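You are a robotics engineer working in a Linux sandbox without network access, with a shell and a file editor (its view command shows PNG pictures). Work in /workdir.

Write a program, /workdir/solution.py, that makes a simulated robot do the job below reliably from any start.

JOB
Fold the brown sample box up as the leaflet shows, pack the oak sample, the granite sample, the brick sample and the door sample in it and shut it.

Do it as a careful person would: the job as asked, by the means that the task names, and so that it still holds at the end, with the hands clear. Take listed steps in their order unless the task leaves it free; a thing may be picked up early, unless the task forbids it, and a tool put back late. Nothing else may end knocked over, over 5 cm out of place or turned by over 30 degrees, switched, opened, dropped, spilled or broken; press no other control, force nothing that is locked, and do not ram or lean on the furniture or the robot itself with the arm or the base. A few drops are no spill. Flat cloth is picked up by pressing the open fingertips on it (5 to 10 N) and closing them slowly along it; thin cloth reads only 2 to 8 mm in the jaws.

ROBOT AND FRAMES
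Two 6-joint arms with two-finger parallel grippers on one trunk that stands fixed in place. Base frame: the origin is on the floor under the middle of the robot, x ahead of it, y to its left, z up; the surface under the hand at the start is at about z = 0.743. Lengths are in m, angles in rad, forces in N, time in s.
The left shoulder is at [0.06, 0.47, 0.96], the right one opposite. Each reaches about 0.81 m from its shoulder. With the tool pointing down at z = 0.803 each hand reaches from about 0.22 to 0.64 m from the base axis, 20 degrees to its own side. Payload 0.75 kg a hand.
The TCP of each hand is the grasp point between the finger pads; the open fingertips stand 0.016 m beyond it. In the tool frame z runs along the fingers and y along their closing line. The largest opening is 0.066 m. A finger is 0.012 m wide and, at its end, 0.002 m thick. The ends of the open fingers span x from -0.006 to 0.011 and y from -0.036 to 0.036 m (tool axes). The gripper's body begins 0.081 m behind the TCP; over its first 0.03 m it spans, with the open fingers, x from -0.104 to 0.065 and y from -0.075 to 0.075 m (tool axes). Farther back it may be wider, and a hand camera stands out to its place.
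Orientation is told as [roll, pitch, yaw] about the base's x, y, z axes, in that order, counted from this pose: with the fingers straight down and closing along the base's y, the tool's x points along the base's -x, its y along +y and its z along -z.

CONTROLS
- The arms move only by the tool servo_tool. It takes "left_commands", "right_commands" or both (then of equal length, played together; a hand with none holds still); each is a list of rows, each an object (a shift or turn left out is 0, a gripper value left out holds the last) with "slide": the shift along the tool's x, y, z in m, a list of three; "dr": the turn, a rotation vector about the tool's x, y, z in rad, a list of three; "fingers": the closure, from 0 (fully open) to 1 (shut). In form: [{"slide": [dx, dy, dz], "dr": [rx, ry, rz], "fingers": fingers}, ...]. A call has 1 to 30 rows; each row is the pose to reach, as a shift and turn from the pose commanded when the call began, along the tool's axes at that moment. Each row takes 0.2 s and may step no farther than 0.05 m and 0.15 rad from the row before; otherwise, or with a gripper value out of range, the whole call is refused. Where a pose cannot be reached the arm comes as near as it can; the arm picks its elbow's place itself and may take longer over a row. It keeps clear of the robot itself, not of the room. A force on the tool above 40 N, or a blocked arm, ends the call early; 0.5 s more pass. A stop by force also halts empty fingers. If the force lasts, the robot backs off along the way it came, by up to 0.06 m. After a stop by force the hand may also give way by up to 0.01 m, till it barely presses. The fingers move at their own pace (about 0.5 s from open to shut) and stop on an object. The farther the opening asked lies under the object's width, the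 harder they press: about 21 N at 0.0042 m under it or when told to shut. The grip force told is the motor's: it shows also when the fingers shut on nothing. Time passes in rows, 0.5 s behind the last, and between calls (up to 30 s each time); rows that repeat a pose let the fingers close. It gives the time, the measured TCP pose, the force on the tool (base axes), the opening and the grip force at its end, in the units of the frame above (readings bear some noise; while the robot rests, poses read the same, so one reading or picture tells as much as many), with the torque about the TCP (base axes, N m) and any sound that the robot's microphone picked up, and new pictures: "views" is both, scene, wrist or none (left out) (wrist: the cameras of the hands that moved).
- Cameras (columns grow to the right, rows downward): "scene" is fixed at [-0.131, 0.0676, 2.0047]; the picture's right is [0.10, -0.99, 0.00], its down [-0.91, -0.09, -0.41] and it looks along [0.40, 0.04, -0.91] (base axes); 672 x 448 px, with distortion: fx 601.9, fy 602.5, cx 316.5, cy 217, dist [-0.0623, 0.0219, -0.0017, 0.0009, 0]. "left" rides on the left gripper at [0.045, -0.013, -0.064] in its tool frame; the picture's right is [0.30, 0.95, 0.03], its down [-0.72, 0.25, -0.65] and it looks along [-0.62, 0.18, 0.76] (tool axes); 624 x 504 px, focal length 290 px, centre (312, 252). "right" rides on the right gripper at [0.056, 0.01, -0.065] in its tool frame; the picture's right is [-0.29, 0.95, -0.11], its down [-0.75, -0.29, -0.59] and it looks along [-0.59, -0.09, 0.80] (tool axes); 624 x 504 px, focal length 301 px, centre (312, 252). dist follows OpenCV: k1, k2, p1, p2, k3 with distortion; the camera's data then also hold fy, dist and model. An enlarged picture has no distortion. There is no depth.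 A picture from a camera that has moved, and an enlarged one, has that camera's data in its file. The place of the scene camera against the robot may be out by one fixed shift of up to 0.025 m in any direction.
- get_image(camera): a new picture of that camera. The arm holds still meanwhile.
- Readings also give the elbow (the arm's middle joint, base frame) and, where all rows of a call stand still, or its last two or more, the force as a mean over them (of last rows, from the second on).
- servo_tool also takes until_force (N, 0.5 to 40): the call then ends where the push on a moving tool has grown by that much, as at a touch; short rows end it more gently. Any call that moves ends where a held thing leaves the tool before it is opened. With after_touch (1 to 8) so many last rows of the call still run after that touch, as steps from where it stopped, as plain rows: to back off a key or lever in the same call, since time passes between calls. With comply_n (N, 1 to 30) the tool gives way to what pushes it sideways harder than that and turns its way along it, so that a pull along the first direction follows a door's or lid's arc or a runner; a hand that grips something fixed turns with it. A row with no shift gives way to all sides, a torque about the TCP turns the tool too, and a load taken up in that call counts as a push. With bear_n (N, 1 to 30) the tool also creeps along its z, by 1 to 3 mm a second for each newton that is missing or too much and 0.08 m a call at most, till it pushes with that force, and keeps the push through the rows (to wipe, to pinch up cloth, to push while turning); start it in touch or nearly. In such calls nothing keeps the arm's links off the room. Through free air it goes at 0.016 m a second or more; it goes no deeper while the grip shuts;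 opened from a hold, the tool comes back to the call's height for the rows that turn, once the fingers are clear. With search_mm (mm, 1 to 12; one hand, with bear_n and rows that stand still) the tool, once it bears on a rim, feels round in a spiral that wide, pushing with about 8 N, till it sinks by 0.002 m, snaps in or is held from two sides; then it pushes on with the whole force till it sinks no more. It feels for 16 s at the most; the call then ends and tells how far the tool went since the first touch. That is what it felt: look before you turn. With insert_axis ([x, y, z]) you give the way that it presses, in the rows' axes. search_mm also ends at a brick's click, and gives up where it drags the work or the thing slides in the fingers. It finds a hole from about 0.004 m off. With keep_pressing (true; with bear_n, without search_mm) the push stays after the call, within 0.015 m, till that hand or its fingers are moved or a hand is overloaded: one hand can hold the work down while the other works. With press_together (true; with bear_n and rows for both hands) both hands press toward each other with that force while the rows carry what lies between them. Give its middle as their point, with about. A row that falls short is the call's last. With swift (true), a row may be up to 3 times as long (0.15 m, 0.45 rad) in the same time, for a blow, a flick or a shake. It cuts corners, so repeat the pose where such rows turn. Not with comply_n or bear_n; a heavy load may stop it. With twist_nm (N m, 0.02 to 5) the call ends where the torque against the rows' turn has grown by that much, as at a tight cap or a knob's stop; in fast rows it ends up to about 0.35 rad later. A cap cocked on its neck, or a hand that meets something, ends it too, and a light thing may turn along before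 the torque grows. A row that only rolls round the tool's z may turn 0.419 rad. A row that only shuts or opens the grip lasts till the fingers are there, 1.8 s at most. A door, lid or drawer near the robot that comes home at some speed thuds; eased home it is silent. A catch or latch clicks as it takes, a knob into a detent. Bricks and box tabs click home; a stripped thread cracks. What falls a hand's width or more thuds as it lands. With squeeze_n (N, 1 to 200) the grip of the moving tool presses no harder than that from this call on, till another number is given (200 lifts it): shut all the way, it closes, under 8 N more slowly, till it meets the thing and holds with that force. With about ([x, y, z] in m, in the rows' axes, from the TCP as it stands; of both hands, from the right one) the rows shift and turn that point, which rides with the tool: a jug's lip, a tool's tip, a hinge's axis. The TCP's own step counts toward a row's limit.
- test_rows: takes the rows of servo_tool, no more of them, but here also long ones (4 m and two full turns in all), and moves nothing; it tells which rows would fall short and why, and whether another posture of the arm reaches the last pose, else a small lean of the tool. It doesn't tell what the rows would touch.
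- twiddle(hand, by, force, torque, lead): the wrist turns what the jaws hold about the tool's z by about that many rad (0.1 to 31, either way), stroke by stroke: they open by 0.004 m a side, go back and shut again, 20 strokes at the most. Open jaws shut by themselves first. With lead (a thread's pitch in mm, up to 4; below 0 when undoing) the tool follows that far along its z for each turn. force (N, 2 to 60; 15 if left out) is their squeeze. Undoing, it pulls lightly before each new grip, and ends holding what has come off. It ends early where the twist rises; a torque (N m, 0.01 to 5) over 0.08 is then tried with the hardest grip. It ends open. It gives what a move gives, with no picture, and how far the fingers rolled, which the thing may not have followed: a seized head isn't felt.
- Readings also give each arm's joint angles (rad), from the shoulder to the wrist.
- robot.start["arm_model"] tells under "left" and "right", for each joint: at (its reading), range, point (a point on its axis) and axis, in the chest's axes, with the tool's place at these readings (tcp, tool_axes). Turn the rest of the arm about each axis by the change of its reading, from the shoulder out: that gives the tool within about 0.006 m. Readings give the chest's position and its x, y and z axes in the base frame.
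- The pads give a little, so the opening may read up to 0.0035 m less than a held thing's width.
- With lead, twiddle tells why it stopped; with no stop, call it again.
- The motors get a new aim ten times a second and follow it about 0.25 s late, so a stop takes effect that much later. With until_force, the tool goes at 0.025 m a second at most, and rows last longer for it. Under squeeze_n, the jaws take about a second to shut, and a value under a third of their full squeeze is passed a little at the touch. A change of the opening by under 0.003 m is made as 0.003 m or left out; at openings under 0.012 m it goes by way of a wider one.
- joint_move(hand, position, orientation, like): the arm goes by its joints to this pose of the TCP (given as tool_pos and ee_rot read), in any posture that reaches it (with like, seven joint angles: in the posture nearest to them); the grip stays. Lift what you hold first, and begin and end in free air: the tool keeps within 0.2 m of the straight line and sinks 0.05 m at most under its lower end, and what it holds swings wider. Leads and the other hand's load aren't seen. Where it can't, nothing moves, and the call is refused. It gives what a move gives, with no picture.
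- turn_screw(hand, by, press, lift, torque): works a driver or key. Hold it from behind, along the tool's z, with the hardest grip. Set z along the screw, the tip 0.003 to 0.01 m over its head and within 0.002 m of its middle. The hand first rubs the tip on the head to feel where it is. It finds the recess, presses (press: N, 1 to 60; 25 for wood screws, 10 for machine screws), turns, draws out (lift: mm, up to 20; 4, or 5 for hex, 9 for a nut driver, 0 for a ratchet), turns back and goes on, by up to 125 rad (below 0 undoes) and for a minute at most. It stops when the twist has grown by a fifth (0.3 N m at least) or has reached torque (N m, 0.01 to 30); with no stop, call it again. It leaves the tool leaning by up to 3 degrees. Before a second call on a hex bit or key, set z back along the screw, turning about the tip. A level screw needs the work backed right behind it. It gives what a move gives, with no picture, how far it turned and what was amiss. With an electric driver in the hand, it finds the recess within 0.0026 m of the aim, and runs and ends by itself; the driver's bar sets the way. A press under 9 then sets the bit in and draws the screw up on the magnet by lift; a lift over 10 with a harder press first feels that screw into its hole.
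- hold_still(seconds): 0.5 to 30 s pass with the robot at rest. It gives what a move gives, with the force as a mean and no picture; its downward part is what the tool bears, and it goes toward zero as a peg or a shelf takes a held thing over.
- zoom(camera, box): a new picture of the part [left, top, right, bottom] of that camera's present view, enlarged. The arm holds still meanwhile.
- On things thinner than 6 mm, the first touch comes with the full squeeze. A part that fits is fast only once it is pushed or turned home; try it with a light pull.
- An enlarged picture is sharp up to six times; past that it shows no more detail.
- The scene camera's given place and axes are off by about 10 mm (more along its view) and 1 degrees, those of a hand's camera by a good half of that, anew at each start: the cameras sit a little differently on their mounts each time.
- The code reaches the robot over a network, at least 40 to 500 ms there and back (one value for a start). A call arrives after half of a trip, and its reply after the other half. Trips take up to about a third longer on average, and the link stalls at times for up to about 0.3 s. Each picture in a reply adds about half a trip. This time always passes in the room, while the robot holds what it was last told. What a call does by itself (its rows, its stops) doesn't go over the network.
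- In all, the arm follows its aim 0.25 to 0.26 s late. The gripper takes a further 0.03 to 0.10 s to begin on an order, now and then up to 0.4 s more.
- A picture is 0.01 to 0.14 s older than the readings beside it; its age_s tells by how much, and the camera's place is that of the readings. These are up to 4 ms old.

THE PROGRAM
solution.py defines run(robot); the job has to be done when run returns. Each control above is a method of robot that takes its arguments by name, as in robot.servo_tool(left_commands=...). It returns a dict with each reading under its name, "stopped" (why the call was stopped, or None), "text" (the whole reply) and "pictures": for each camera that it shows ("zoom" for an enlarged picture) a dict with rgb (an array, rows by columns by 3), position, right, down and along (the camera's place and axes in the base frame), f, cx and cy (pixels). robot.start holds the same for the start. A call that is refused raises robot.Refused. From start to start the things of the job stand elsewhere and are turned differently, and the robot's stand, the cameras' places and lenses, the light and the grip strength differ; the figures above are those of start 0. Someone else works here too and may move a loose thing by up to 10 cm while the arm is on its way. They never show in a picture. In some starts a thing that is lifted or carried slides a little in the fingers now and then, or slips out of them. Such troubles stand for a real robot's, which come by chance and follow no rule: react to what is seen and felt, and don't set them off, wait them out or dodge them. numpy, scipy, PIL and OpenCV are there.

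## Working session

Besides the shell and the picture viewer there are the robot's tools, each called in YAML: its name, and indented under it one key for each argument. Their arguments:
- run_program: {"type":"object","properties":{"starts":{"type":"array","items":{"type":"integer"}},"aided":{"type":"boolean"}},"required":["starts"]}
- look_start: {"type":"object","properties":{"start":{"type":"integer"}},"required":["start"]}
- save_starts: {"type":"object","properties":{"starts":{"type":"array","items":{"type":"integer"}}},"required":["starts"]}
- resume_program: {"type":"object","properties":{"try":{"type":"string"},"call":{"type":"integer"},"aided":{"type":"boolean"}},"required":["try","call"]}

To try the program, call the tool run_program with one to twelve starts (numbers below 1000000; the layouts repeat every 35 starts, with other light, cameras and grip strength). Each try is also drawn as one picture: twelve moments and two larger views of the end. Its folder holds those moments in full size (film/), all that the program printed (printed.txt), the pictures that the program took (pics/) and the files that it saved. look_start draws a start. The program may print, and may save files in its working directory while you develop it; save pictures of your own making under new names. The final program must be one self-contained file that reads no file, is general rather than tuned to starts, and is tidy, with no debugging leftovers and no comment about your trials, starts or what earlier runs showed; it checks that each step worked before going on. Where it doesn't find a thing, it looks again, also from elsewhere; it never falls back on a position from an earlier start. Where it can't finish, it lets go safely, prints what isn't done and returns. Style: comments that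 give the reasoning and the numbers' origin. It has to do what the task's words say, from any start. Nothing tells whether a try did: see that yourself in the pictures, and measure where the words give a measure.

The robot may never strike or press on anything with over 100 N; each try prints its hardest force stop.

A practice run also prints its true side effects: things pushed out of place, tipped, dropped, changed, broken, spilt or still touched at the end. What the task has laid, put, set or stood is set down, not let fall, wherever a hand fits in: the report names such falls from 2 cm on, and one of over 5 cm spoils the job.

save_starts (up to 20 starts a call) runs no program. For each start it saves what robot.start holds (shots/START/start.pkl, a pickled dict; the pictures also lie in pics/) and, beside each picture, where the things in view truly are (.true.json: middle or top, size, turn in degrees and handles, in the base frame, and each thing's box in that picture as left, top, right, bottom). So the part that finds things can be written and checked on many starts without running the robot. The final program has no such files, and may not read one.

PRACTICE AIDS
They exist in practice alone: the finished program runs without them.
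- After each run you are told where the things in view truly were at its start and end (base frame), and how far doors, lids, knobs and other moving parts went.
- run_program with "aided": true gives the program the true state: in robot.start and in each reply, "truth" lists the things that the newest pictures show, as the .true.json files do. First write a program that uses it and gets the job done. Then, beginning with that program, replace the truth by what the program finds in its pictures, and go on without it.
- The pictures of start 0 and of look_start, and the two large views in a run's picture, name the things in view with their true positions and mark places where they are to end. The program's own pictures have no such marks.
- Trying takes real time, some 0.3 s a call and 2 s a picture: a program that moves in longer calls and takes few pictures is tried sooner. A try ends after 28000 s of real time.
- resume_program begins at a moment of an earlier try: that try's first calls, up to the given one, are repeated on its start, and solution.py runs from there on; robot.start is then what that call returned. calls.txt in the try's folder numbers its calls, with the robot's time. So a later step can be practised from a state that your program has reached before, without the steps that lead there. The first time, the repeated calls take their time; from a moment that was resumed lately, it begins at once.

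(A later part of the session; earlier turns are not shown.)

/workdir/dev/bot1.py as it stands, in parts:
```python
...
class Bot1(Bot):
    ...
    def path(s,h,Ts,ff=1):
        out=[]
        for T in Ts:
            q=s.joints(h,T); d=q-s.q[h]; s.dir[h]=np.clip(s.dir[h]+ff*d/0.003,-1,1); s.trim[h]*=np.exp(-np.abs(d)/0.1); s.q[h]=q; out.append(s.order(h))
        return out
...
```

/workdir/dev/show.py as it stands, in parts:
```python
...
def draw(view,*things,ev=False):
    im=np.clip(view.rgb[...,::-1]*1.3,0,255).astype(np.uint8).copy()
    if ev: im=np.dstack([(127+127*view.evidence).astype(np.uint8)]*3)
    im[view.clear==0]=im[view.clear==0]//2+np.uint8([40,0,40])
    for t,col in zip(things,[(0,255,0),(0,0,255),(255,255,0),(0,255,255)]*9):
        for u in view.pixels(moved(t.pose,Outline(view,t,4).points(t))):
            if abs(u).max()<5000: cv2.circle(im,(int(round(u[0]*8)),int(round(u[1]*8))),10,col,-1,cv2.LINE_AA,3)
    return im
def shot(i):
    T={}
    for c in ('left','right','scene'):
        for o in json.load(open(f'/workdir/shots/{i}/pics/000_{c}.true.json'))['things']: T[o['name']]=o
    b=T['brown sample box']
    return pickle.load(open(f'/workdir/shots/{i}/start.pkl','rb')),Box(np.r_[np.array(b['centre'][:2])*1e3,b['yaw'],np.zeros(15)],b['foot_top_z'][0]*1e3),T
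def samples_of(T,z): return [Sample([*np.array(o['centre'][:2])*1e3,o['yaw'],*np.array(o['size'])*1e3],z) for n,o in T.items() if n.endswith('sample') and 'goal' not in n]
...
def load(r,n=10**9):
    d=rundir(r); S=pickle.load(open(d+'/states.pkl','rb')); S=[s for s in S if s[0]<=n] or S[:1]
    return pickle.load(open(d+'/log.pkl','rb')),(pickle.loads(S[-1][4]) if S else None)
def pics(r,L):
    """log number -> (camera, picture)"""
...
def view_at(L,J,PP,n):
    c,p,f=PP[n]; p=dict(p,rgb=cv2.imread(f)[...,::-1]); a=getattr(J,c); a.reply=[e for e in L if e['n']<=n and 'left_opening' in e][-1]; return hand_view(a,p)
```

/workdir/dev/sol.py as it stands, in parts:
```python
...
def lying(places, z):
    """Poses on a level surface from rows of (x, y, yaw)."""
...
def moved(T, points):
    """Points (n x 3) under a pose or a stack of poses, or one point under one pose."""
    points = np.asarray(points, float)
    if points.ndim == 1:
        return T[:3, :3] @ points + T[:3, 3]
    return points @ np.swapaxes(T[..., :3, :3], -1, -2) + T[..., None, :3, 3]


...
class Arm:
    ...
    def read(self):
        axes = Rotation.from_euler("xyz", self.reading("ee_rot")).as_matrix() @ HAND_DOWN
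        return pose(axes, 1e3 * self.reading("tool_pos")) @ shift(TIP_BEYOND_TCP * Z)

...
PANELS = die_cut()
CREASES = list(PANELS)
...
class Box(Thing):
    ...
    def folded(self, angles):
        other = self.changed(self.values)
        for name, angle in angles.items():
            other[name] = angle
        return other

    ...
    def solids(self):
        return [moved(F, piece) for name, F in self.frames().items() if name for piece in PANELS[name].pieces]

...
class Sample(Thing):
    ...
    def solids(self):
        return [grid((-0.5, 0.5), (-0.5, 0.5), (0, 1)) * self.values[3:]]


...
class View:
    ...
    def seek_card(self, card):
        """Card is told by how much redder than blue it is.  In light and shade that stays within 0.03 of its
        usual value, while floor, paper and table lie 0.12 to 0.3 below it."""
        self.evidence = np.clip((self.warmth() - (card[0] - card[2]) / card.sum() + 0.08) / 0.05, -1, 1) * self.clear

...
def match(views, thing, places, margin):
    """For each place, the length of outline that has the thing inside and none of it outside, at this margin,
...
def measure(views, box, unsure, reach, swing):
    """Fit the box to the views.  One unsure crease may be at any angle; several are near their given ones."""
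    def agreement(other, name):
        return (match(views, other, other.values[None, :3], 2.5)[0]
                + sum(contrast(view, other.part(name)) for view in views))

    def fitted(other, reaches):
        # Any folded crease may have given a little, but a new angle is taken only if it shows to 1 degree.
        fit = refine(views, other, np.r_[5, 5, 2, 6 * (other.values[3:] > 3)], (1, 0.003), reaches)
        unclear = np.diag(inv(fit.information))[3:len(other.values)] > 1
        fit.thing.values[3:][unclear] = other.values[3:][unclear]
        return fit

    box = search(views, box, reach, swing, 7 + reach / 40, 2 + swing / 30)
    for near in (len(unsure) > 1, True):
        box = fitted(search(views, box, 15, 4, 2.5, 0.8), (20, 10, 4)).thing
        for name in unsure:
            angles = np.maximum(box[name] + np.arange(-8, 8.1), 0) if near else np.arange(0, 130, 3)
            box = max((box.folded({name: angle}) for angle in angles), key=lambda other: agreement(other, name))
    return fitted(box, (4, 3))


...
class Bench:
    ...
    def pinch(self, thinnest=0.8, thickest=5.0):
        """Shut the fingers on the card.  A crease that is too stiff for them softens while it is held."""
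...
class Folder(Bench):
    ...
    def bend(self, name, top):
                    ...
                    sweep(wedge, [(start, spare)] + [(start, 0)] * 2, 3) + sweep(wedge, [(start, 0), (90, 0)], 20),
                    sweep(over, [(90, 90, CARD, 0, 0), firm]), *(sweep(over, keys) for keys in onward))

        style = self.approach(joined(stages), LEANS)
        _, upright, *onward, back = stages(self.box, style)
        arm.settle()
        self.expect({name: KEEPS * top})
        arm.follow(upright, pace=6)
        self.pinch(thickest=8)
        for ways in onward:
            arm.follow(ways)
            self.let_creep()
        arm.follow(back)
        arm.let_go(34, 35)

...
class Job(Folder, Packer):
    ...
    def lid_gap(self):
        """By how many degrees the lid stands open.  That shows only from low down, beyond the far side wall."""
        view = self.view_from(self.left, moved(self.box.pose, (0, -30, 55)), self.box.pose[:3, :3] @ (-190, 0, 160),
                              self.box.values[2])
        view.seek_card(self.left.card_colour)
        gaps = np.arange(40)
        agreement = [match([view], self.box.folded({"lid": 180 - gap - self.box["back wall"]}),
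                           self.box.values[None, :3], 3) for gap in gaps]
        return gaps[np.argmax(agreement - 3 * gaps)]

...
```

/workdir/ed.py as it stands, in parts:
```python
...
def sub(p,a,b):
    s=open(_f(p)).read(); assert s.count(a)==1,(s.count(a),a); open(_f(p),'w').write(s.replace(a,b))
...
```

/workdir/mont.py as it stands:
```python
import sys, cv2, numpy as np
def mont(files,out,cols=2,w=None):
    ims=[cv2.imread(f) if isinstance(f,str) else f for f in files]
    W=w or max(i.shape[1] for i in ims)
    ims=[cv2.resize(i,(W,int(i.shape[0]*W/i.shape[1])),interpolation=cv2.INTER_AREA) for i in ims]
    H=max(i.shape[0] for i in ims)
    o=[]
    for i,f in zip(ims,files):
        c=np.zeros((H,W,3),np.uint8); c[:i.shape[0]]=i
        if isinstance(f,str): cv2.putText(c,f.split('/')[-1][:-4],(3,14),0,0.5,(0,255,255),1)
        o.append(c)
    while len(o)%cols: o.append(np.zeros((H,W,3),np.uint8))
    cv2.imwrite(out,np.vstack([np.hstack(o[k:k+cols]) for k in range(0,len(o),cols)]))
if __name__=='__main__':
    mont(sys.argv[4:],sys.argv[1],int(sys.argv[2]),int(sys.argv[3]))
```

```bash
cd /workdir && cat dev/show.py ed.py py ll; ls runs | tail -10; ls runs/075_start0 runs/075_start0/pics | tail -20; ./sb 075
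```

```text
import sys; sys.path[:0]=['/workdir/dev','/workdir']
from sol import *; import pickle, json, glob, time
from mont import mont
np.set_printoptions(precision=1,suppress=True,linewidth=220)
def draw(view,*things,ev=False):
    im=np.clip(view.rgb[...,::-1]*1.3,0,255).astype(np.uint8).copy()
    if ev: im=np.dstack([(127+127*view.evidence).astype(np.uint8)]*3)
    im[view.clear==0]=im[view.clear==0]//2+np.uint8([40,0,40])
    for t,col in zip(things,[(0,255,0),(0,0,255),(255,255,0),(0,255,255)]*9):
        for u in view.pixels(moved(t.pose,Outline(view,t,4).points(t))):
            if abs(u).max()<5000: cv2.circle(im,(int(round(u[0]*8)),int(round(u[1]*8))),10,col,-1,cv2.LINE_AA,3)
    return im
def shot(i):
    T={}
    for c in ('left','right','scene'):
        for o in json.load(open(f'/workdir/shots/{i}/pics/000_{c}.true.json'))['things']: T[o['name']]=o
    b=T['brown sample box']
    return pickle.load(open(f'/workdir/shots/{i}/start.pkl','rb')),Box(np.r_[np.array(b['centre'][:2])*1e3,b['yaw'],np.zeros(15)],b['foot_top_z'][0]*1e3),T
def samples_of(T,z): return [Sample([*np.array(o['centre'][:2])*1e3,o['yaw'],*np.array(o['size'])*1e3],z) for n,o in T.items() if n.endswith('sample') and 'goal' not in n]
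import harness
def rundir(r): return sorted(glob.glob('/workdir/runs/%s'%r) or glob.glob('/workdir/runs/%s*'%r))[0]
def load(r,n=10**9):
    d=rundir(r); S=pickle.load(open(d+'/states.pkl','rb')); S=[s for s in S if s[0]<=n] or S[:1]
    return pickle.load(open(d+'/log.pkl','rb')),(pickle.loads(S[-1][4]) if S else None)
def pics(r,L):
    """log number -> (camera, picture)"""
    d=rundir(r); J={}
    for f in sorted(glob.glob(d+'/pics/*.png')):
        if '/000_' not in f: J.setdefault(f.split('_')[-1][:-4],[]).append(f)
    out={}
    for c,fs in J.items():
        fs.sort(key=lambda f:int(f.split('/')[-1].split('_')[0])); es=[e for e in L if c in e['pictures']]
        for e,f in zip(es[::-1],fs[::-1]) if len(fs)>=len(es) else zip(es,fs): out[e['n']]=(c,e['pictures'][c],f)
    return out
def view_at(L,J,PP,n):
    c,p,f=PP[n]; p=dict(p,rgb=cv2.imread(f)[...,::-1]); a=getattr(J,c); a.reply=[e for e in L if e['n']<=n and 'left_opening' in e][-1]; return hand_view(a,p)
"""sub(file, old, new): exact, unique replacement; cut(file, start, end, new): replace from start up to end."""
import glob
def _f(p): return glob.glob(f'/workdir/src/p{p}*.py')[0] if isinstance(p,int) else p
def sub(p,a,b):
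    s=open(_f(p)).read(); assert s.count(a)==1,(s.count(a),a); open(_f(p),'w').write(s.replace(a,b))
def cut(p,a,b,new):
    s=open(_f(p)).read(); assert s.count(a)==1,(s.count(a),a); i=s.index(a); j=s.index(b,i+1) if b else len(s); open(_f(p),'w').write(s[:i]+new+s[j:])
#!/bin/sh
cd /workdir; python3 build.py; PYTHONPATH=dev:$PYTHONPATH python3 "$@"
#!/bin/sh
/workdir/py dev/l.py "$@" | sed -E 's/,-?[0-9]+,-?[0-9]+ t/ t/; s/ t0$//; s/in //; s/out //'
074_start5
074_start7
075_start0
075_start1
075_start10
075_start12
075_start15
075_start16
075_start18
075_start5
903_right.json
903_right.png
907_left.json
907_left.png
928_left.json
928_left.png
930_left.json
930_left.png
933_right.json
933_right.png
945_left.json
945_left.png
957_left.json
957_left.png
959_left.json
959_left.png
962_right.json
962_right.png
976_left.json
976_left.png
== start0: 207 bend the fingers have not got hold of the card;335 bear force 40 N;819 carry (right hand): the held thing left the tool; the co;1023 FAILED  IndexError('index 40 is out of bounds for axis ;
== start1: 245 slide_to the fingers have not got hold of the card;466 roll_front force 40 N;925 take the fingers have not got hold of a sample;1083 FAILED  IndexError('index 80 is out of bounds for axis ;
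== start10: 207 bend force 40 N;218 bend force 40 N;229 bend force 40 N;352 bear force 52 N;741 take the fingers have not got hold of a sample;777 take the fingers have not got hold of a sample;814 take the fingers have not got hold of a sample;851 take the fingers have not got hold of a sample;888 take the fingers have not got hold of a sample;1030 bear force 40 N;1039 FAILED  IndexError('index 520 is out of bounds for axis;
== start12: 260 look the box does not look as it should;268 look the box does not look as it should;276 look the box does not look as it should;284 look the box does not look as it should;292 look the box does not look as it should;300 look the box does not look as it should;300 FAILED  GiveUp(Setback('the box does not look as it shou;
== start15: 246 look the box does not look as it should;879 close_lid the tuck has landed on the front wall;896 FAILED  IndexError('index 600 is out of bounds for axis ;
== start16: 125 bend the fingers have not got hold of the card;148 bend the fingers have not got hold of the card;225 bear force 40 N;398 bear force 68 N;648 bear force 44 N;678 bear force 40 N;1006 FAILED  IndexError('index 360 is out of bounds for axis;
== start18: 48 survey the box was moved during the calibration;95 survey the box was moved during the calibration;824 take a pose was out of reach;847 take the fingers have not got hold of a sample;869 take a pose was out of reach;891 take a pose was out of reach;913 take a pose was out of reach;935 take a pose was out of reach;935 FAILED  GiveUp(Setback('a pose was out of reach'));
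== start5: 151 slide_to force 58 N;163 slide_to force 56 N;175 slide_to force 52 N;277 turn_ear there is no room for this step;285 look the box does not look as it should;293 look the box does not look as it should;301 look the box does not look as it should;309 look the box does not look as it should;317 look the box does not look as it should;317 FAILED  GiveUp(Setback('the box does not look as it shou;
```

```bash
cd /workdir && cat > tmp/e.py <<'E'
from ed import *
sub(9,"""                           self.box.values[None, :3], 3) for gap in gaps]""","""                           self.box.values[None, :3], 3)[0] for gap in gaps]""")
E
PYTHONPATH=. python3 tmp/e.py; cat > tmp/t.py <<'E'
from show import *
ims=[]
for r in ('075_start0','075_start1','075_start16','075_start10','075_start15'):
    L,J=load(r); PP=pics(r,L); n=max(PP); v=view_at(L,J,PP,n); v.seek_card(J.left.card_colour); b=J.box
    gaps=np.arange(0,30,2)
    ag=np.array([match([v],b.folded({'lid':180-g-b['back wall']}),b.values[None,:3],3)[0] for g in gaps])
    T={o['name']:o.get('now') for e in L[-12:] for o in e.get('truth') or [] if 'now' in o}
    print(r,n,b['back wall'],b['lid'],ag.round(),{k[17:]:x for k,x in T.items() if 'lid' in k or 'back wall' in k})
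    ims.append(draw(v,b.folded({'lid':180-b['back wall']})))
cv2.imwrite('tmp/o.png',np.vstack([np.hstack(ims[:3]),np.hstack(ims[3:]+[ims[0]*0])]))
E
./py tmp/t.py
```

```text
075_start0 1023 87.00529516078693 90.11276314650299 [497. 460. 354. 322. 287. 259. 381.  97. -74. -81. -83. -88. -91. -75. -77.] {'lid flap': 85.4, 'right lid wing': 96.7, 'lid': 94.4, 'back wall': 87.8, 'left lid wing': 91.5}
075_start1 1083 87.45442136592835 88.09426238992766 [639. 679. 602. 544. 505. 486. 468. 457. 442. 433. 423. 405. 447. 432. 432.] {'lid flap': 85.2, 'lid': 94.6, 'right lid wing': 95.9, 'left lid wing': 95.7, 'back wall': 87.9}
075_start16 1006 88.30712465019549 88.4641744681289 [607. 590. 517. 509. 498. 494. 154. 115. 125. 127. 150. 189. 201. 198. 198.] {'lid flap': 85.3, 'right lid wing': 92.5, 'lid': 94.5, 'back wall': 87.8, 'left lid wing': 91.5}
075_start10 1039 84.89756921433415 80.780226572065 [165. 111.  99. 104.  89.  90. 201. 181. 164. 138. 120. 188. 183.  -9. -34.] {'lid flap': 93.4, 'right lid wing': 105.2, 'lid': 80.8, 'left lid wing': 94.0, 'back wall': 86.7}
075_start15 896 88.1432874044162 76.72105477028792 [698. 662. 692. 721. 739. 765. 802. 971. 873. 774. 730. 714. 715. 712. 712.] {'lid flap': 93.4, 'lid': 78.8, 'right lid wing': 99.7, 'left lid wing': 94.7, 'back wall': 86.5}
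```

View /workdir/tmp/o.png

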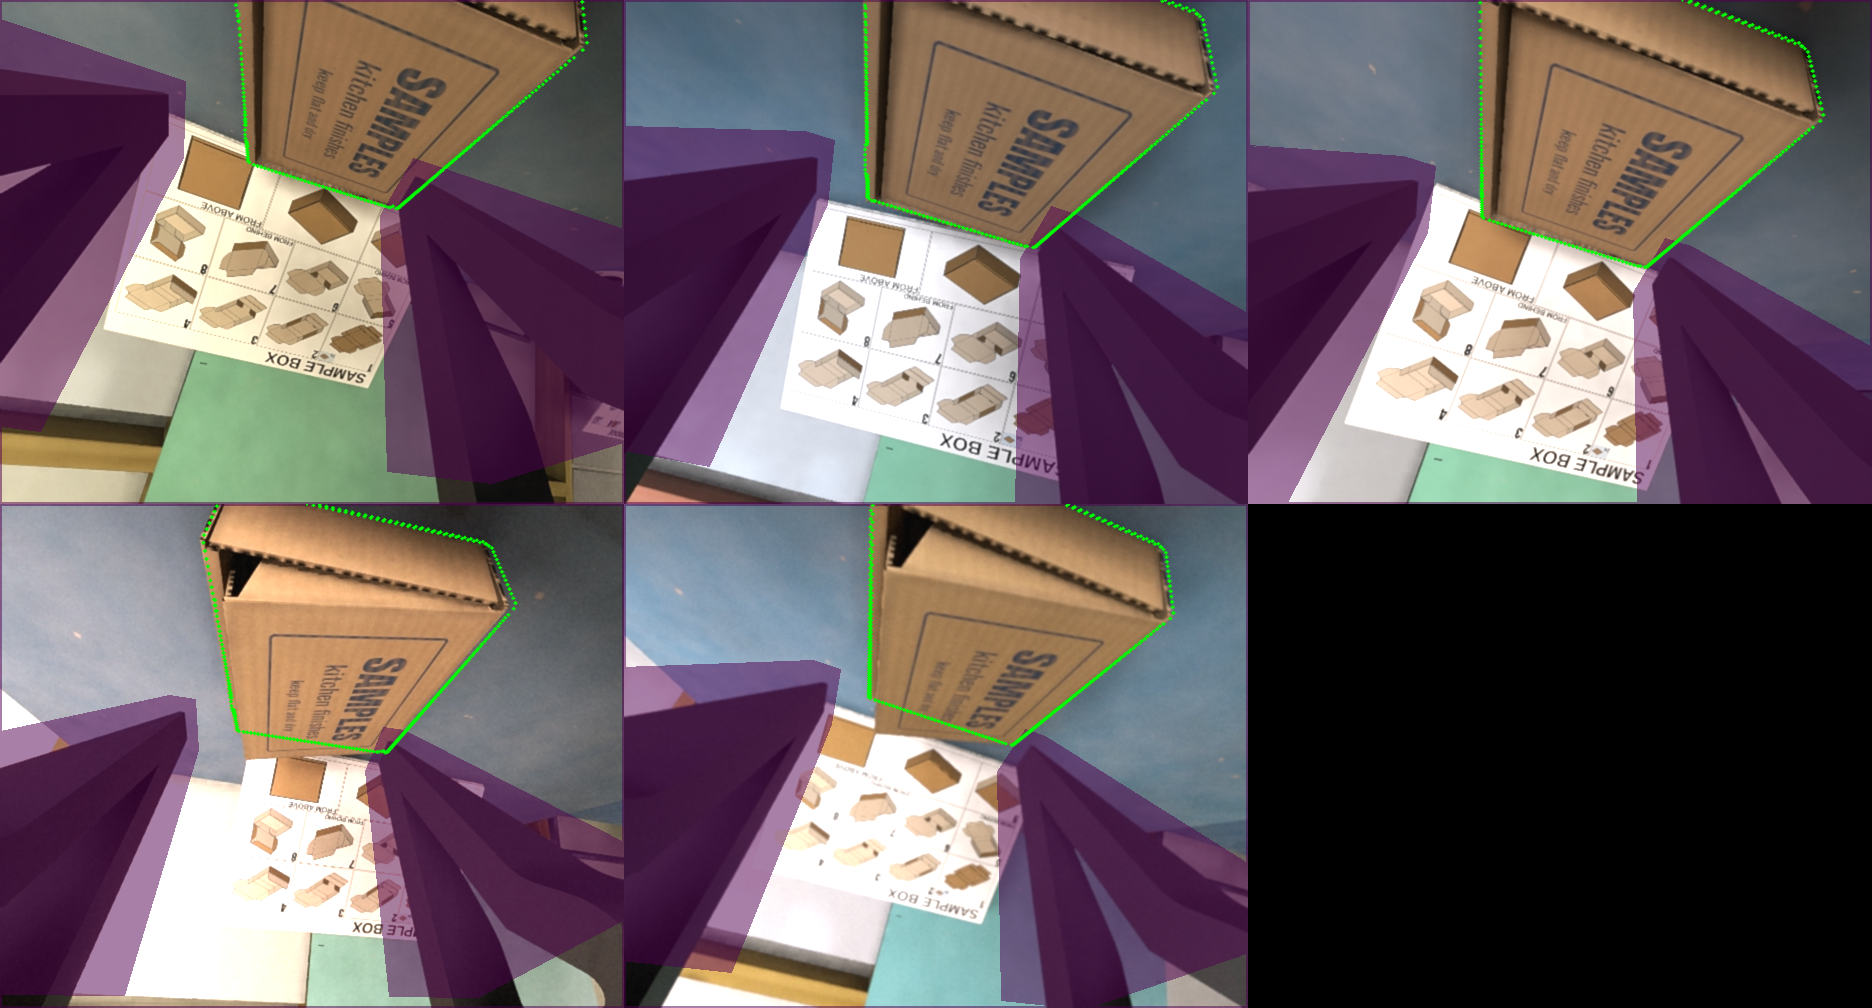

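```bash
cd /workdir && cat > tmp/t.py <<'E'
from show import *
for r in ('075_start0','075_start1','075_start16','075_start10','075_start15'):
    L,J=load(r); PP=pics(r,L); ns=sorted(PP)[-3:]; vs=[view_at(L,J,PP,n) for n in ns]
    for v in vs: v.seek_card(J.left.card_colour)
    b=J.box
    for lid in (92,80):
        f=measure(vs,b.folded({'back wall':88,'lid':lid}),['back wall','lid','tuck'],20,5); t=f.thing
        print(r,ns,lid,t.values[:3],'%.1f %.1f sum %.1f'%(t['back wall'],t['lid'],t['back wall']+t['lid']),f.points,'%.2f'%f.share)
E
./py tmp/t.py; ./lg 075_start10 690 'choose|fold_|leaflet|survey|steady|let_go|raise_front|lock_front|no sighting' | cut -c1-900
```

```text
075_start0 [1019, 1021, 1023] 92 [399.9 280.4  23.2] 88.4 90.2 sum 178.6 548 0.96
075_start0 [1019, 1021, 1023] 80 [398.9 285.7  23.2] 93.9 85.0 sum 178.9 572 0.95
075_start1 [1078, 1080, 1083] 92 [458.4 220.7 -21.3] 88.1 91.2 sum 179.3 656 0.90
075_start1 [1078, 1080, 1083] 80 [458.4 220.7 -21.3] 88.1 91.2 sum 179.3 657 0.91
075_start16 [1002, 1004, 1006] 92 [398.5 279.6  23.8] 87.2 81.4 sum 168.7 364 0.56
075_start16 [1002, 1004, 1006] 80 [398.7 279.1  23.9] 87.0 90.7 sum 177.7 714 0.95
075_start10 [1035, 1037, 1039] 92 [384.1 260.   14.4] 86.6 80.8 sum 167.4 716 0.94
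075_start10 [1035, 1037, 1039] 80 [384.1 260.   14.5] 86.7 80.4 sum 167.1 797 0.95
075_start15 [891, 893, 896] 92 [443.1 240.  -15.2] 86.9 78.6 sum 165.6 655 0.93
075_start15 [891, 893, 896] 80 [442.7 238.9 -15.2] 85.9 79.7 sum 165.5 691 0.95
== 075_start10
carry left [515 255 751]; @706 486 220 8 rbe=89/85 0.85 F13
pack 2; lay_in_tray [422 -2 91] [3 0 7]; take left [422 -2 91] [3 0 7]; carry left [449 247 751]; @729 484 222 7 lbe=90/86 0.83 F14
pack 3; fetch left [646 120 13] [ 5 0 12]; take left [646 120 13] [ 5 0 12]; @741 SETBACK in take the fingers have not got hold of a sample
@746 460 221 2 bw=33/33 0.90 F29; pack 3; find_samples; sample [536 -27 153 74 50 20] 152 0.93 True door d[-2 3] 1 size[74 50 18]; sample [651 134 102 67 45 20] 17 1.00 False brick d[ 6 21] 89 size[63 41 19]; sample [ 446 -346 100 69 34 20] 21 0.37 False -; sample [ 625 -298 77 72 44 20] 15 0.29 False -; sample [537 -27 153 75 50 20] 253 0.90 True door d[-1 3] 1 size[74 50 18]; sample [646 119 12 63 38 20] 101 1.00 True brick d[0 7] -0 size[63 41 19]; sample [ 640 -360 108 73 45 20] 22 0.22 False -; fetch left [646 120 13] [ 5 0 12]; take left [646 120 13] [ 5 0 12]; @777 SETBACK in take the fingers have not got hold of a sample
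@783 459 207 1 wt=89/88 iw=98/91 bw=31/33 0.90 F22; pack 3; find_samples; sample [536 -27 153 74 50 20] 151 0.94 True door d[-1 3] 0 size[74 50 18]; sample [651 134 102 67 45 20] 16 1.00 False brick d[ 6 21] 90 size[63 41 19]; sample [ 443 -329 101 76 33 20] 34 0.49 False -; sample [537 -27 153 75 50 20] 248 0.88 True door d[-1 4] 1 size[74 50 18]; sample [645 119 12 63 39 20] 100 1.00 True brick d[-0 7] -0 size[63 41 19]; sample [ 635 -343 97 67 45 20] 26 0.23 False -; fetch left [646 120 13] [ 5 0 12]; take left [646 120 13] [ 5 0 12]; @814 SETBACK in take the fingers have not got hold of a sample
@820 459 193 2 0.91 F24; pack 3; find_samples; sample [536 -27 153 74 50 20] 157 0.94 True door d[-1 3] 0 size[74 50 18]; sample [651 134 102 67 45 20] 17 1.00 False brick d[ 6 21] 89 size[63 41 19]; sample [ 626 -293 78 71 45 20] 14 0.27 False -; sample [ 443 -329 101 77 33 20] 30 0.44 False -; sample [537 -27 153 75 50 20] 251 0.89 True door d[-1 3] 1 size[74 50 18]; sample [645 119 12 63 39 20] 101 1.00 True brick d[-0 7] -0 size[63 41 19]; sample [ 654 -371 13 64 45 20] 21 0.32 False -; sample [ 704 -349 31 78 44 20] 16 0.21 False -; sample [ 642 -334 64 71 45 20] 16 0.14 False -; fetch left [646 120 13] [ 5 0 12]; take left [646 120 13] [ 5 0 12]; @851 SETBACK in take the fingers have not got hold of a sample
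@857 457 190 2 0.93 F22; pack 3; find_samples; sample [536 -27 153 74 50 20] 157 0.93 True door d[-1 3] 0 size[74 50 18]; sample [652 134 101 67 45 20] 18 1.00 False brick d[ 6 21] 89 size[63 41 19]; sample [ 627 -294 78 72 45 20] 17 0.33 False -; sample [537 -27 153 75 50 20] 257 0.88 True door d[-1 3] 1 size[74 50 18]; sample [645 119 12 64 39 20] 103 1.00 True brick d[-0 7] -1 size[63 41 19]; sample [ 640 -341 92 67 45 20] 20 0.18 False -; fetch left [646 120 12] [ 5 0 12]; take left [646 120 12] [ 5 0 12]; @888 SETBACK in take the fingers have not got hold of a sample
@894 450 194 0 bw=33/34 l=0/-2 rfe=82/90 0.93 F22; pack 3; find_samples; sample [536 -27 153 74 50 20] 159 0.95 True door d[-1 3] 0 size[74 50 18]; sample [ 451 -371 106 68 39 20] 18 0.31 False -; sample [651 134 102 67 45 20] 19 1.00 False brick d[ 6 21] 89 size[63 41 19]; sample [ 627 -293 79 69 45 20] 13 0.26 False -; sample [537 -27 153 75 50 20] 261 0.90 True door d[-1 4] 1 size[74 50 18]; sample [645 119 12 64 39 20] 103 1.00 True brick d[-0 7] -1 size[63 41 19]; sample [ 642 -362 101 69 45 20] 24 0.28 False -; fetch left [646 120 12] [ 5 0 12]; take left [646 120 12] [ 5 0 12]; carry left [434 43 754]; lay_in_tray [430 40 30] [3 0 7]; take left [430 40 30] [3 0 7]; carry left [483 168 751]; @957 444 195 -0 0.94 F10
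pack 4; fetch left [537 -27 154] [-1 0 5]; take left [537 -27 154] [-1 0 5]; carry left [431 40 746]; lay_in_tray [430 40 180] [3 0 7]; take left [430 40 180] [3 0 7]; carry left [400 164 751]; @983 444 190 -0 0.95 F15
shut; close_lid; slide_to [380 260 16]; @996 380 259 14 0.91 F8
STOP force left 40; @1030 SETBACK in bear force left 40
@1037 384 262 14 bw=85/87 l=81/81 lf=85/93 rbe=89/90 lbe=90/89 rlw=99/105 0.97 F13; shut; @1039 FAILED [('run', 95), ('attempt', 1791), ('shut', 1760), ('lid_gap', 1756)] IndexError('index 520 is out of bounds for axis 0 with size 40')
real 2068s cpu 188s
```

```bash
cd /workdir && cat > tmp/t.py <<'E'
from show import *
S=[]
for i in range(20):
    s,b,T=shot(i)
    if i==0:
        for n,o in T.items():
            if 'now' not in o: print(n,{k:v for k,v in o.items() if k not in('name','box')})
    S.append([[*np.array(T[n+' sample']['centre'][:2])*1e3,*np.array(T[n+' sample']['size'])*1e3] if n+' sample' in T else [np.nan]*5 for n in ('oak','granite','brick','door')])
S=np.array(S); print(np.nanmin(S,0),np.nanmax(S,0)); print(np.nanmax(S[:,:,1],1).round()); print(np.sort(np.nan_to_num(S[:,:,4]),1)[:,2:].sum(1))
E
./py tmp/t.py | cut -c1-330
```

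```text
brown sample box {'centre': [0.335, 0.189, 0.745], 'size': [0.193, 0.163, 0.003], 'yaw': 25.0, 'tilt': 0, 'foot_top_z': [0.743, 0.746]}
oak sample {'centre': [0.542, -0.071, 0.755], 'size': [0.066, 0.042, 0.024], 'yaw': 105.0, 'tilt': 0, 'foot_top_z': [0.743, 0.767]}
brown sample box inside {'top': [0.335, 0.191, 0.746], 'size': [0.166, 0.126], 'yaw': 25.0}
granite sample {'centre': [0.396, -0.039, 0.754], 'size': [0.064, 0.044, 0.021], 'yaw': -169.0, 'tilt': 0, 'foot_top_z': [0.743, 0.764]}
brick sample {'centre': [0.283, -0.191, 0.753], 'size': [0.066, 0.043, 0.021], 'yaw': 15.0, 'tilt': 0, 'foot_top_z': [0.743, 0.764]}
door sample {'centre': [0.421, -0.134, 0.753], 'size': [0.071, 0.049, 0.019], 'yaw': 32.0, 'tilt': 0, 'foot_top_z': [0.743, 0.762]}
[[ 224. -180.   65.   42.   20.]
 [ 219. -229.   60.   42.   19.]
 [ 231. -216.   60.   39.   19.]
 [ 259. -235.   65.   44.   17.]] [[626. 110.  76.  49.  24.]
 [622.  95.  70.  49.  22.]
 [646. 113.  69.  45.  21.]
 [602. 178.  74.  51.  19.]]
[-39. -80. -41.  21. -38. 178. -30. -37. -64. -81. 113. -83.  95.  44.  -6. -81.  14. -57. -98.  31.]
[45. 42. 41. 43. 42. 43. 41. 42. 41. 42. 42. 43. 41. 44. 44. 43. 44. 41. 44. 41.]
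```

```bash
cd /workdir && ls runs/075_start0 | head -20; grep -l "held thing left" runs/0[67]*/log.txt | while read f; do grep -H "SETBACK.*held thing" $f | cut -c1-120; done; cat > tmp/t.py <<'E'
from show import *
import os
for d in sorted(glob.glob('runs/0[67]*')):
    if not os.path.exists(d+'/log.txt') or 'lay_in_tray' not in open(d+'/log.txt').read(): continue
    L=pickle.load(open(d+'/log.pkl','rb')); seen={}; last={}
    for e in L:
        T={o['name']:o for o in e.get('truth') or []}
        b=T.get('brown sample box')
        if not b: continue
        B=lying([b['centre'][0]*1e3,b['centre'][1]*1e3,b['yaw']],b['foot_top_z'][0]*1e3)
        for n,o in T.items():
            if n.endswith('sample'):
                p=moved(inv(B),np.array(o['centre'])*1e3)
                if abs(p[:2]).max()<80 and p[2]<30:
                    s='%s %.0f,%.0f,%.0f e%.0f'%(n[0],p[0]-np.sign(p[0])*(o['size'][0]*500+3.5),p[1]-1.5-np.sign(p[1])*(o['size'][1]*500+7),(o['yaw']-b['yaw']+90)%180-90,abs(p[0])+o['size'][0]*500)
                    seen.setdefault(n,s); last[n]=s
    print(d[5:],' | '.join(seen[n]+(' > '+last[n][2:] if abs(int(last[n].split('e')[-1])-int(seen[n].split('e')[-1]))>2 else '') for n in seen))
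L,J=load('075_start0')
for e in L:
    if 814<=e['n']<=819: print(e['n'],e['t'],np.array(e['right_tool_pos'])*1e3,e['right_opening'],e['right_grasp_force'],e['stopped'],[l for l in e['text'].split('\n') if 'heard' in l])
E
./py tmp/t.py | cut -c1-330
```

```text
calls.txt
film
film.png
log.pkl
log.txt
meas.pkl
pics
printed.txt
solution.py
states.pkl
runs/075_start0/log.txt:819 2111s     SETBACK in carry stopped in row 8 (right hand): the held thing left the tool; the 
072_start11 b 6,-0,-1 e73 | g -6,2,1 e71 | o 1,4,1 e76 | d -5,-1,0 e77
074_start12 g -11,-48,51 e58 > 7,-32,52 e76 | b -5,-45,71 e69 > -9,-44,70 e73
074_start14 g 1,-2,0 e65 | o 1,-1,1 e77 | b -2,-0,0 e65 | d 2,-2,0 e70 > -1,4,-1 e73
074_start7 b 2,1,0 e66 > -1,6,1 e63 | g 2,2,0 e63 | o 2,-0,1 e81 | d 2,-1,0 e68
075_start0 g -1,2,1 e67 | b -2,1,1 e71 | d -1,-1,0 e74 | o -1,2,0 e71
075_start1 o -7,0,1 e66 > -3,12,-1 e71 | b 4,-1,0 e63 | d 1,-1,0 e76 | g -1,-1,0 e69 > -5,4,-1 e74
075_start10 o -3,-0,0 e69 > 21,2,-3 e93 | g -3,3,0 e71 > 28,6,-3 e41 | b 6,-0,1 e73 > 3,0,2 e69 | d -3,-0,0 e80
075_start15 b -0,0,0 e72 | d 2,-1,0 e71 | o 2,1,1 e79 > -2,3,0 e75 | g 3,0,0 e67
075_start16 b -1,0,0 e67 | g 2,-2,0 e69 > -2,6,0 e72 | d -3,-1,0 e65 | o -1,-2,0 e80
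075_start18 b 3,-3,0 e74
814 2102.8 [399.8 -32.7 800.1] 0.0655 0.1 None []
815 2103.8 [398.4 -33.3 800.3] 0.0655 0.0 None []
816 2104.8 [397.4 -35.  799.3] 0.0655 0.0 None []
817 2106.8 [396.5 -37.3 766.1] 0.0655 0.1 None []
818 2108.2 [397.7 -36.8 765.8] 0.0439 20.6 None []
819 2111.0 [331.5  11.6 835.9] 0.0 16.7 stopped in row 8 (right hand): the held thing left the tool; the commanded pose is now the measured one []
```

```bash
cd /workdir && ls dev; grep -l "meas.pkl" dev/*.py tmp/*.py; ./lg 075_start12 60 | cut -c1-400 | head -12;  ./lg 075_start5 60 'sample |fold_|leaflet|survey|steady|let_go'| cut -c1-400 | head -22
```

```text
__pycache__
bot0.py
bot1.py
box.py
fake.py
harness.py
kin.py
l.py
m.py
me.py
plan.py
prim.py
r.py
show.py
sol.py
vis0.py
wrap.py
dev/m.py
== 075_start12
pry_up far side; slide_to [350 340 14]; @78 360 366 13 0.99 F22
@104 359 366 13 rs=6/5 0.99 F30; pry_up far side; @140 348 365 12 rs=19/17 0.98 F28
bend far side 146; @158 354 364 13 rs=87/88 rfe=-0/-12 rbe=0/-12 0.98 F18
pry_up near side; slide_to [395 380 24]; in_place 0.71; @171 394 379 24 0.81 F5
@203 402 382 25 ls=12/13 rfe=-0/-10 0.75 F34; pry_up near side; @238 404 382 25 ls=22/23 0.74 F33
bend near side 146; @260 SETBACK in look the box does not look as it should
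@268 SETBACK in look the box does not look as it should; @276 SETBACK in look the box does not look as it should
@284 SETBACK in look the box does not look as it should; @292 SETBACK in look the box does not look as it should
@300 SETBACK in look the box does not look as it should; @300 FAILED [('run', 95), ('attempt', 1794)] GiveUp(Setback('the box does not look as it should'))
real 613s cpu 100s
== 075_start5
find_samples; pry_up far side; choose [290 420 14] -8 1 lee 17; slide_to [290 420 14]; @87 291 413 15 1.00 F25
choose [291 413 15] -8 1 lee 14; @113 283 412 14 rs=9/8 0.99 F29
pry_up far side; choose [283 412 14] -8 1 lee 17; left!; @146 272 409 13 rs=23/23 0.99 F30
bend far side 146; choose [290 420 14] -16 1 lee 12; slide_to [290 420 13]; STOP force left 58; @151 SETBACK in slide_to force left 58
@158 275 411 13 0.98 F26; bend far side 146; choose [290 420 14] -16 1 lee 12; slide_to [290 420 13]; STOP force left 56; @163 SETBACK in slide_to force left 56
@170 275 411 13 0.99 F18; bend far side 146; choose [290 420 14] -16 1 lee 12; slide_to [290 420 13]; STOP force left 52; @175 SETBACK in slide_to force left 52
@182 279 412 13 0.98 F22; bend far side 146; choose [290 420 14] -16 1 lee 12; slide_to [290 420 13]; @192 291 418 14 0.99 F26
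choose [291 418 14] -16 1 lee 12; @208 291 420 12 rs=87/87 rfe=-0/-10 rbe=0/-11 0.90 F19
pry_up near side; choose [380 420 16] 16 1 lee 1; slide_to [380 420 16]; in_place 0.70; @224 380 424 15 0.78 F6
choose [380 424 15] 16 1 lee 1; @257 387 426 15 rs=82/87 ls=13/15 rfe=-0/-6 0.77 F31
bend near side 146; choose [387 426 15] 8 1 lee 1; @277 390 425 14 ls=86/87 lfe=0/-11 rbe=-0/-4 lbe=0/-11 0.68 F23
turn_ear far front ear 141; choose [305 420 8] 0 1 lee -17; @277 SETBACK in turn_ear there is no room for this step
@285 SETBACK in look the box does not look as it should; @293 SETBACK in look the box does not look as it should
@301 SETBACK in look the box does not look as it should; @309 SETBACK in look the box does not look as it should
@317 SETBACK in look the box does not look as it should; @317 FAILED [('run', 95), ('attempt', 1794)] GiveUp(Setback('the box does not look as it should'))
real 602s cpu 68s
```

```bash
cd /workdir && cat dev/m.py dev/plan.py; for s in 0 1 10 15 16 18; do grep -hE "look.* [rl]s=8" runs/075_start$s/log.txt | head -2 | sed -E 's/.*t0\)//' | tr '\n' ';'; echo; done; ./ll 075_start12 141 156 "far side" rs,rfe,rbe
```

```text
"""m.py RUN n [n...]: redo a measurement offline and draw it"""
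from show import *
def meas(r):
    L,J=load(r); PP=pics(r,L); out=[]
    for m in pickle.load(open(rundir(r)+'/meas.pkl','rb')):
        def views(m=m):
            V=[]
            for lens,eye,clear in m['views']:
                v=View(dict(lens,rgb=cv2.imread(PP[lens['id'][0]][2])[...,::-1]),eye); v.clear=np.unpackbits(clear)[:504*624].reshape(504,624).astype(np.float32); v.seek_card(J.left.card_colour); V.append(v)
            return V
        m['V']=views; m['true']=Box(np.r_[m['out'][:3],[m['ang'].get(harness.SHORT[n],0) for n in CREASES]],m['box'][1]); out.append(m)
    return out
if __name__=='__main__':
    ims=[]
    for a in sys.argv[1:]:
        r,n=a.split(':'); m=[m for m in meas(r) if m['n']==int(n)][0]; V=m['V']()
        f=measure(V,Box(*m["box"]),*(m["args"]+(130,30))[:3]); print(f.thing.values,f.points,f.share,'\n',m['true'].values)
        for v in V[:2]: ims+=[draw(v,f.thing)]
        ims+=[draw(V[1],f.thing,ev=True)]
    cv2.imwrite('/workdir/tmp/m.png',np.vstack([np.hstack(ims[k:k+3]) for k in range(0,len(ims),3)]))
"""plan.py RUN:n:method[:args]: what approach() chooses from a saved state"""
from show import *
import sol
class Stop(Exception): pass
def test(r,n,m,*args):
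    L,J=load(r,int(n)); out=[]
    for a in (J.left,J.right): a.__dict__.setdefault('clicks',2*J.__dict__.get('front_locked',0))
    ch=J.room.choose
    def choose(*a):
        p,s,l=ch(*a); out.append('%s %s lee %.0f'%(p.round(),tuple(s),l)); return p,s,l
    J.room.choose=choose; J.look=lambda:None
    def slide(p): J.box.values[:3]=p
    J.slide_to=slide; J.hover=lambda w:None
    def steady(ways):
        T,l=J.best_rest(J.box.pose@J.rests(),np.array([w.pose for w in ways])); T=inv(J.box.pose)@T; out.append('rest %.0f %s lee %.0f'%(T[0,3],T[:3,2],l))
    J.steady=steady; ap=J.approach
    def approach(*a,**k): ap(*a,**k); raise Stop
    J.approach=approach; t=time.time()
    try: getattr(J,m)(*[float(a) if a[0].isdigit() else a for a in args])
    except Stop: pass
    except Setback as e: out.append(str(e))
    print(r,m,*args,'|',*dict.fromkeys(out),'%.0fs'%(time.time()-t))
if __name__=='__main__':
    for a in sys.argv[1:]: test(*a.split(':'))
 rs=86/86 rfe=0/-7 rbe=0/-7 n116 0.98 F20; rs=82/85 ls=18/19 n728 0.79 F6;
 rs=86/87 rfe=-0/-10 rbe=0/-10 n183 0.91 F15; rs=88/87 n392 0.88 F10;
 rs=87/87 rfe=-0/-11 rbe=-0/-11 n250 0.98 F20; rs=85/86 ls=87/87 lfe=-0/-10 lbe=-0/-10 n763 0.72 F20;
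 rs=87/87 rfe=-0/-10 rbe=0/-10 n213 0.94 F15; ls=86/86 lfe=0/-8 lbe=0/-8 n715 0.67 F17;
 rs=86/86 rfe=0/-9 rbe=-0/-9 n183 0.98 F20; ls=86/86 lfe=-0/-8 lbe=0/-8 n733 0.72 F16;
 rs=87/87 rfe=-0/-10 rbe=-0/-10 n202 0.91 F18; ls=84/86 lfe=0/-7 lbe=0/-8 n822 0.76 F17;
141 -15,79.0 50,81.3 a91 e-12,54 F-3,2,1 o65.9 g0 17 0 0 B-91
142 -5,25.3 61,25.5 a90 e-1,-1 F1,-1,1 o65.9 g0 17 0 0 B-91
144 -1,25.0 58,25.2 a90 e-1,-1 F-0,-1,1 o58.9 g0 17 0 0 B-91
145 -3,24.0 56,23.9 a90 e-3,-3 F-4,2,1 o58.9 g0 17 0 0 B-91
146 1,27.2 60,27.0 a90 e1,1 F-4,2,2 o58.9 g0 17 0 0 B-91
147 10,44.6 14,44.7 a90 e12,4 F2,-2,3 o3.2 g33 79 0 0 B-89
148 3,45.6 5,45.7 a91 e4,5 F4,-3,4 o2.0 g33 89 0 0 B-89
149 3,45.6 5,45.7 a91 e4,5 F4,-3,5 o2.0 g33 89 0 0 B-89
150 -31,26.8 -30,28.8 a147 e4,6 F3,-1,18 o2.4 g33 142 -8 -8 B-85
152 3,45.3 5,45.4 a93 e5,5 F-4,1,8 o1.8 g33 93 -12 -12 B-85
153 -19,75.3 15,76.4 a92 e1,1 F1,-0,-3 o33.7 g0 88 -12 -12 B-85
154 8,177.9 3,156.8 a61 e1,0 F-5,-0,-1 o65.8 g0 88 -12 -12 B-85
155 8,178.1 3,156.9 a61 e1,0 F-4,-0,-0 o65.8 g0 88 -12 -12 B-85
```

```bash
cd /workdir && cat > tmp/e.py <<'E'
from ed import *
sub(5,"6 * (other.values[3:] > 3)]","6 * (abs(other.values[3:]) > 3)]")
sub(5,"""            angles = np.maximum(box[name] + np.arange(-8, 8.1), 0) if near else np.arange(0, 130, 3)
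""","""            least = -12 if name.endswith("ear") else 0
            angles = np.maximum(box[name] + np.arange(-8, 8.1), least) if near else np.arange(least, 130, 3)
""")
sub(8,"""        self.pinch(thickest=8)
        for ways in onward:""","""        self.pinch(thickest=8)
        # A side's ears will catch on the flat walls beside them, and stay bent back by some 9 degrees.
        self.box = self.box.folded({ear: -9 for ear in CREASES if PANELS[ear].parent == name})
        for ways in onward:""")
E
PYTHONPATH=. python3 tmp/e.py; cat > dev/map.py <<'E'
"""map.py RUN:n ...: top view of what the program knows"""
from show import *
def top(J,extra=()):
    im=np.full((560,760,3),255,np.uint8); px=lambda p:np.c_[(700-np.atleast_2d(p)[:,1])*.7,(900-np.atleast_2d(p)[:,0])*.7].astype(np.int32)
    for x in range(200,900,100): cv2.polylines(im,[px([(x,700),(x,-400)])],0,(225,)*3); cv2.putText(im,str(x),tuple(px((x,695))[0]),0,.4,0)
    for y in range(-300,700,100): cv2.polylines(im,[px([(100,y),(900,y)])],0,(225,)*3); cv2.putText(im,str(y),tuple(px((110,y))[0]),0,.4,0)
    cv2.polylines(im,[px(J.room.ground)],1,(255,150,0)); cv2.polylines(im,[px([(173,700),(173,-400)])],0,0)
    for t,c in [(J.box,(0,90,200)),(J.room.leaflet,(0,150,0))]+[(s,(200,0,200)) for s in J.room.samples]+[(e,(150,150,150)) for e in extra]:
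        for s in t.solids(): cv2.polylines(im,[cv2.convexHull(px(moved(t.pose,s)))],1,c)
    return im
if __name__=='__main__':
    cv2.imwrite('/workdir/tmp/o.png',np.hstack([top(load(a.split(':')[0],int(a.split(':')[1]))[1]) for a in sys.argv[1:]]))
E
./py dev/map.py 075_start5:277 075_start18:820; ./py dev/plan.py "075_start5:277:turn_ear:far front ear:141" "075_start5:277:turn_ear:near front ear:141"; ./lg 074_start5 200 'sample |fold_|leaflet|survey|steady|let_go'| cut -c1-200 | head -12
```

```text
075_start5 turn_ear far front ear 141 | [305. 420.   8.] (0, 1) lee -17 there is no room for this step 2s
075_start5 turn_ear near front ear 141 | [305. 420.   8.] (0, 1) lee -17 there is no room for this step 1s
== 074_start5
STOP force left 57; @201 SETBACK in bear force left 57
@209 380 422 15 0.79 F29; pry_up near side; choose [380 422 15] 16 1 lee 1; STOP force left 56; @216 SETBACK in bear force left 56
@224 380 422 15 0.79 F30; pry_up near side; choose [380 422 15] 16 1 lee 1; STOP force left 54; @231 SETBACK in bear force left 54
@239 380 422 15 0.78 F31; pry_up near side; choose [380 422 15] 16 1 lee 1; STOP force left 53; @247 SETBACK in bear force left 53
@247 FAILED [('run', 93), ('attempt', 1747)] GiveUp(Setback('force left 53; real 397s cpu 36s
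```

View /workdir/tmp/o.png

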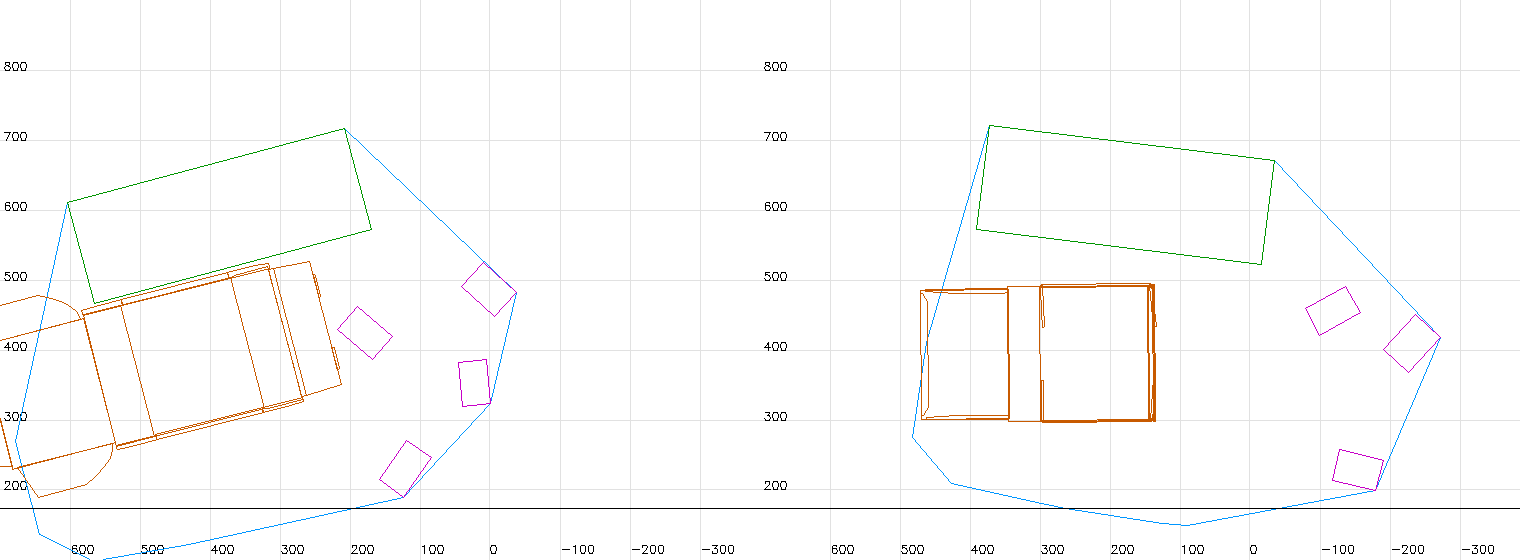

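```bash
cd /workdir && cat > tmp/t.py <<'E'
from show import *
ims=[cv2.resize(cv2.imread(f'shots/{i}/pics/000_scene.png'),None,fx=.75,fy=.75) for i in (5,10,12,13,3,19)]
cv2.imwrite('tmp/o.png',np.vstack([np.hstack(ims[:3]),np.hstack(ims[3:])]))
for i in range(20):
    s,b,T=shot(i); print(i,b.values[:3].round(),[tuple(int(v) for v in x.values[:2]) for x in samples_of(T,0) if x.values[1]>-40])
E
./py tmp/t.py
```

```text
0 [335. 189.  25.] [(396, -39)]
1 [473. 166. -17.] []
2 [338. 257.  30.] []
3 [360. 281. -15.] [(323, -34), (495, 21)]
4 [412. 201. -10.] [(547, -38)]
5 [272. 373.  15.] [(224, 110), (481, 4), (347, 22), (418, 178)]
6 [388. 204.  12.] [(331, -30)]
7 [439. 310.   7.] [(321, -37)]
8 [358. 203. -26.] []
9 [374. 169.  12.] []
10 [423. 291.   9.] [(287, 71), (424, -6), (646, 113), (538, -31)]
11 [407. 134.   0.] []
12 [375. 388.  13.] [(322, 25), (509, 95), (425, 74), (504, 0)]
13 [398. 283. -17.] [(502, 44), (421, -4)]
14 [447. 251. -31.] [(422, -26), (534, -6)]
15 [459. 227.   1.] []
16 [362. 254.  22.] [(307, 14)]
17 [347. 178.  23.] []
18 [289. 169.  -8.] []
19 [381. 346.   7.] [(492, -37), (277, 31), (375, 27)]
```

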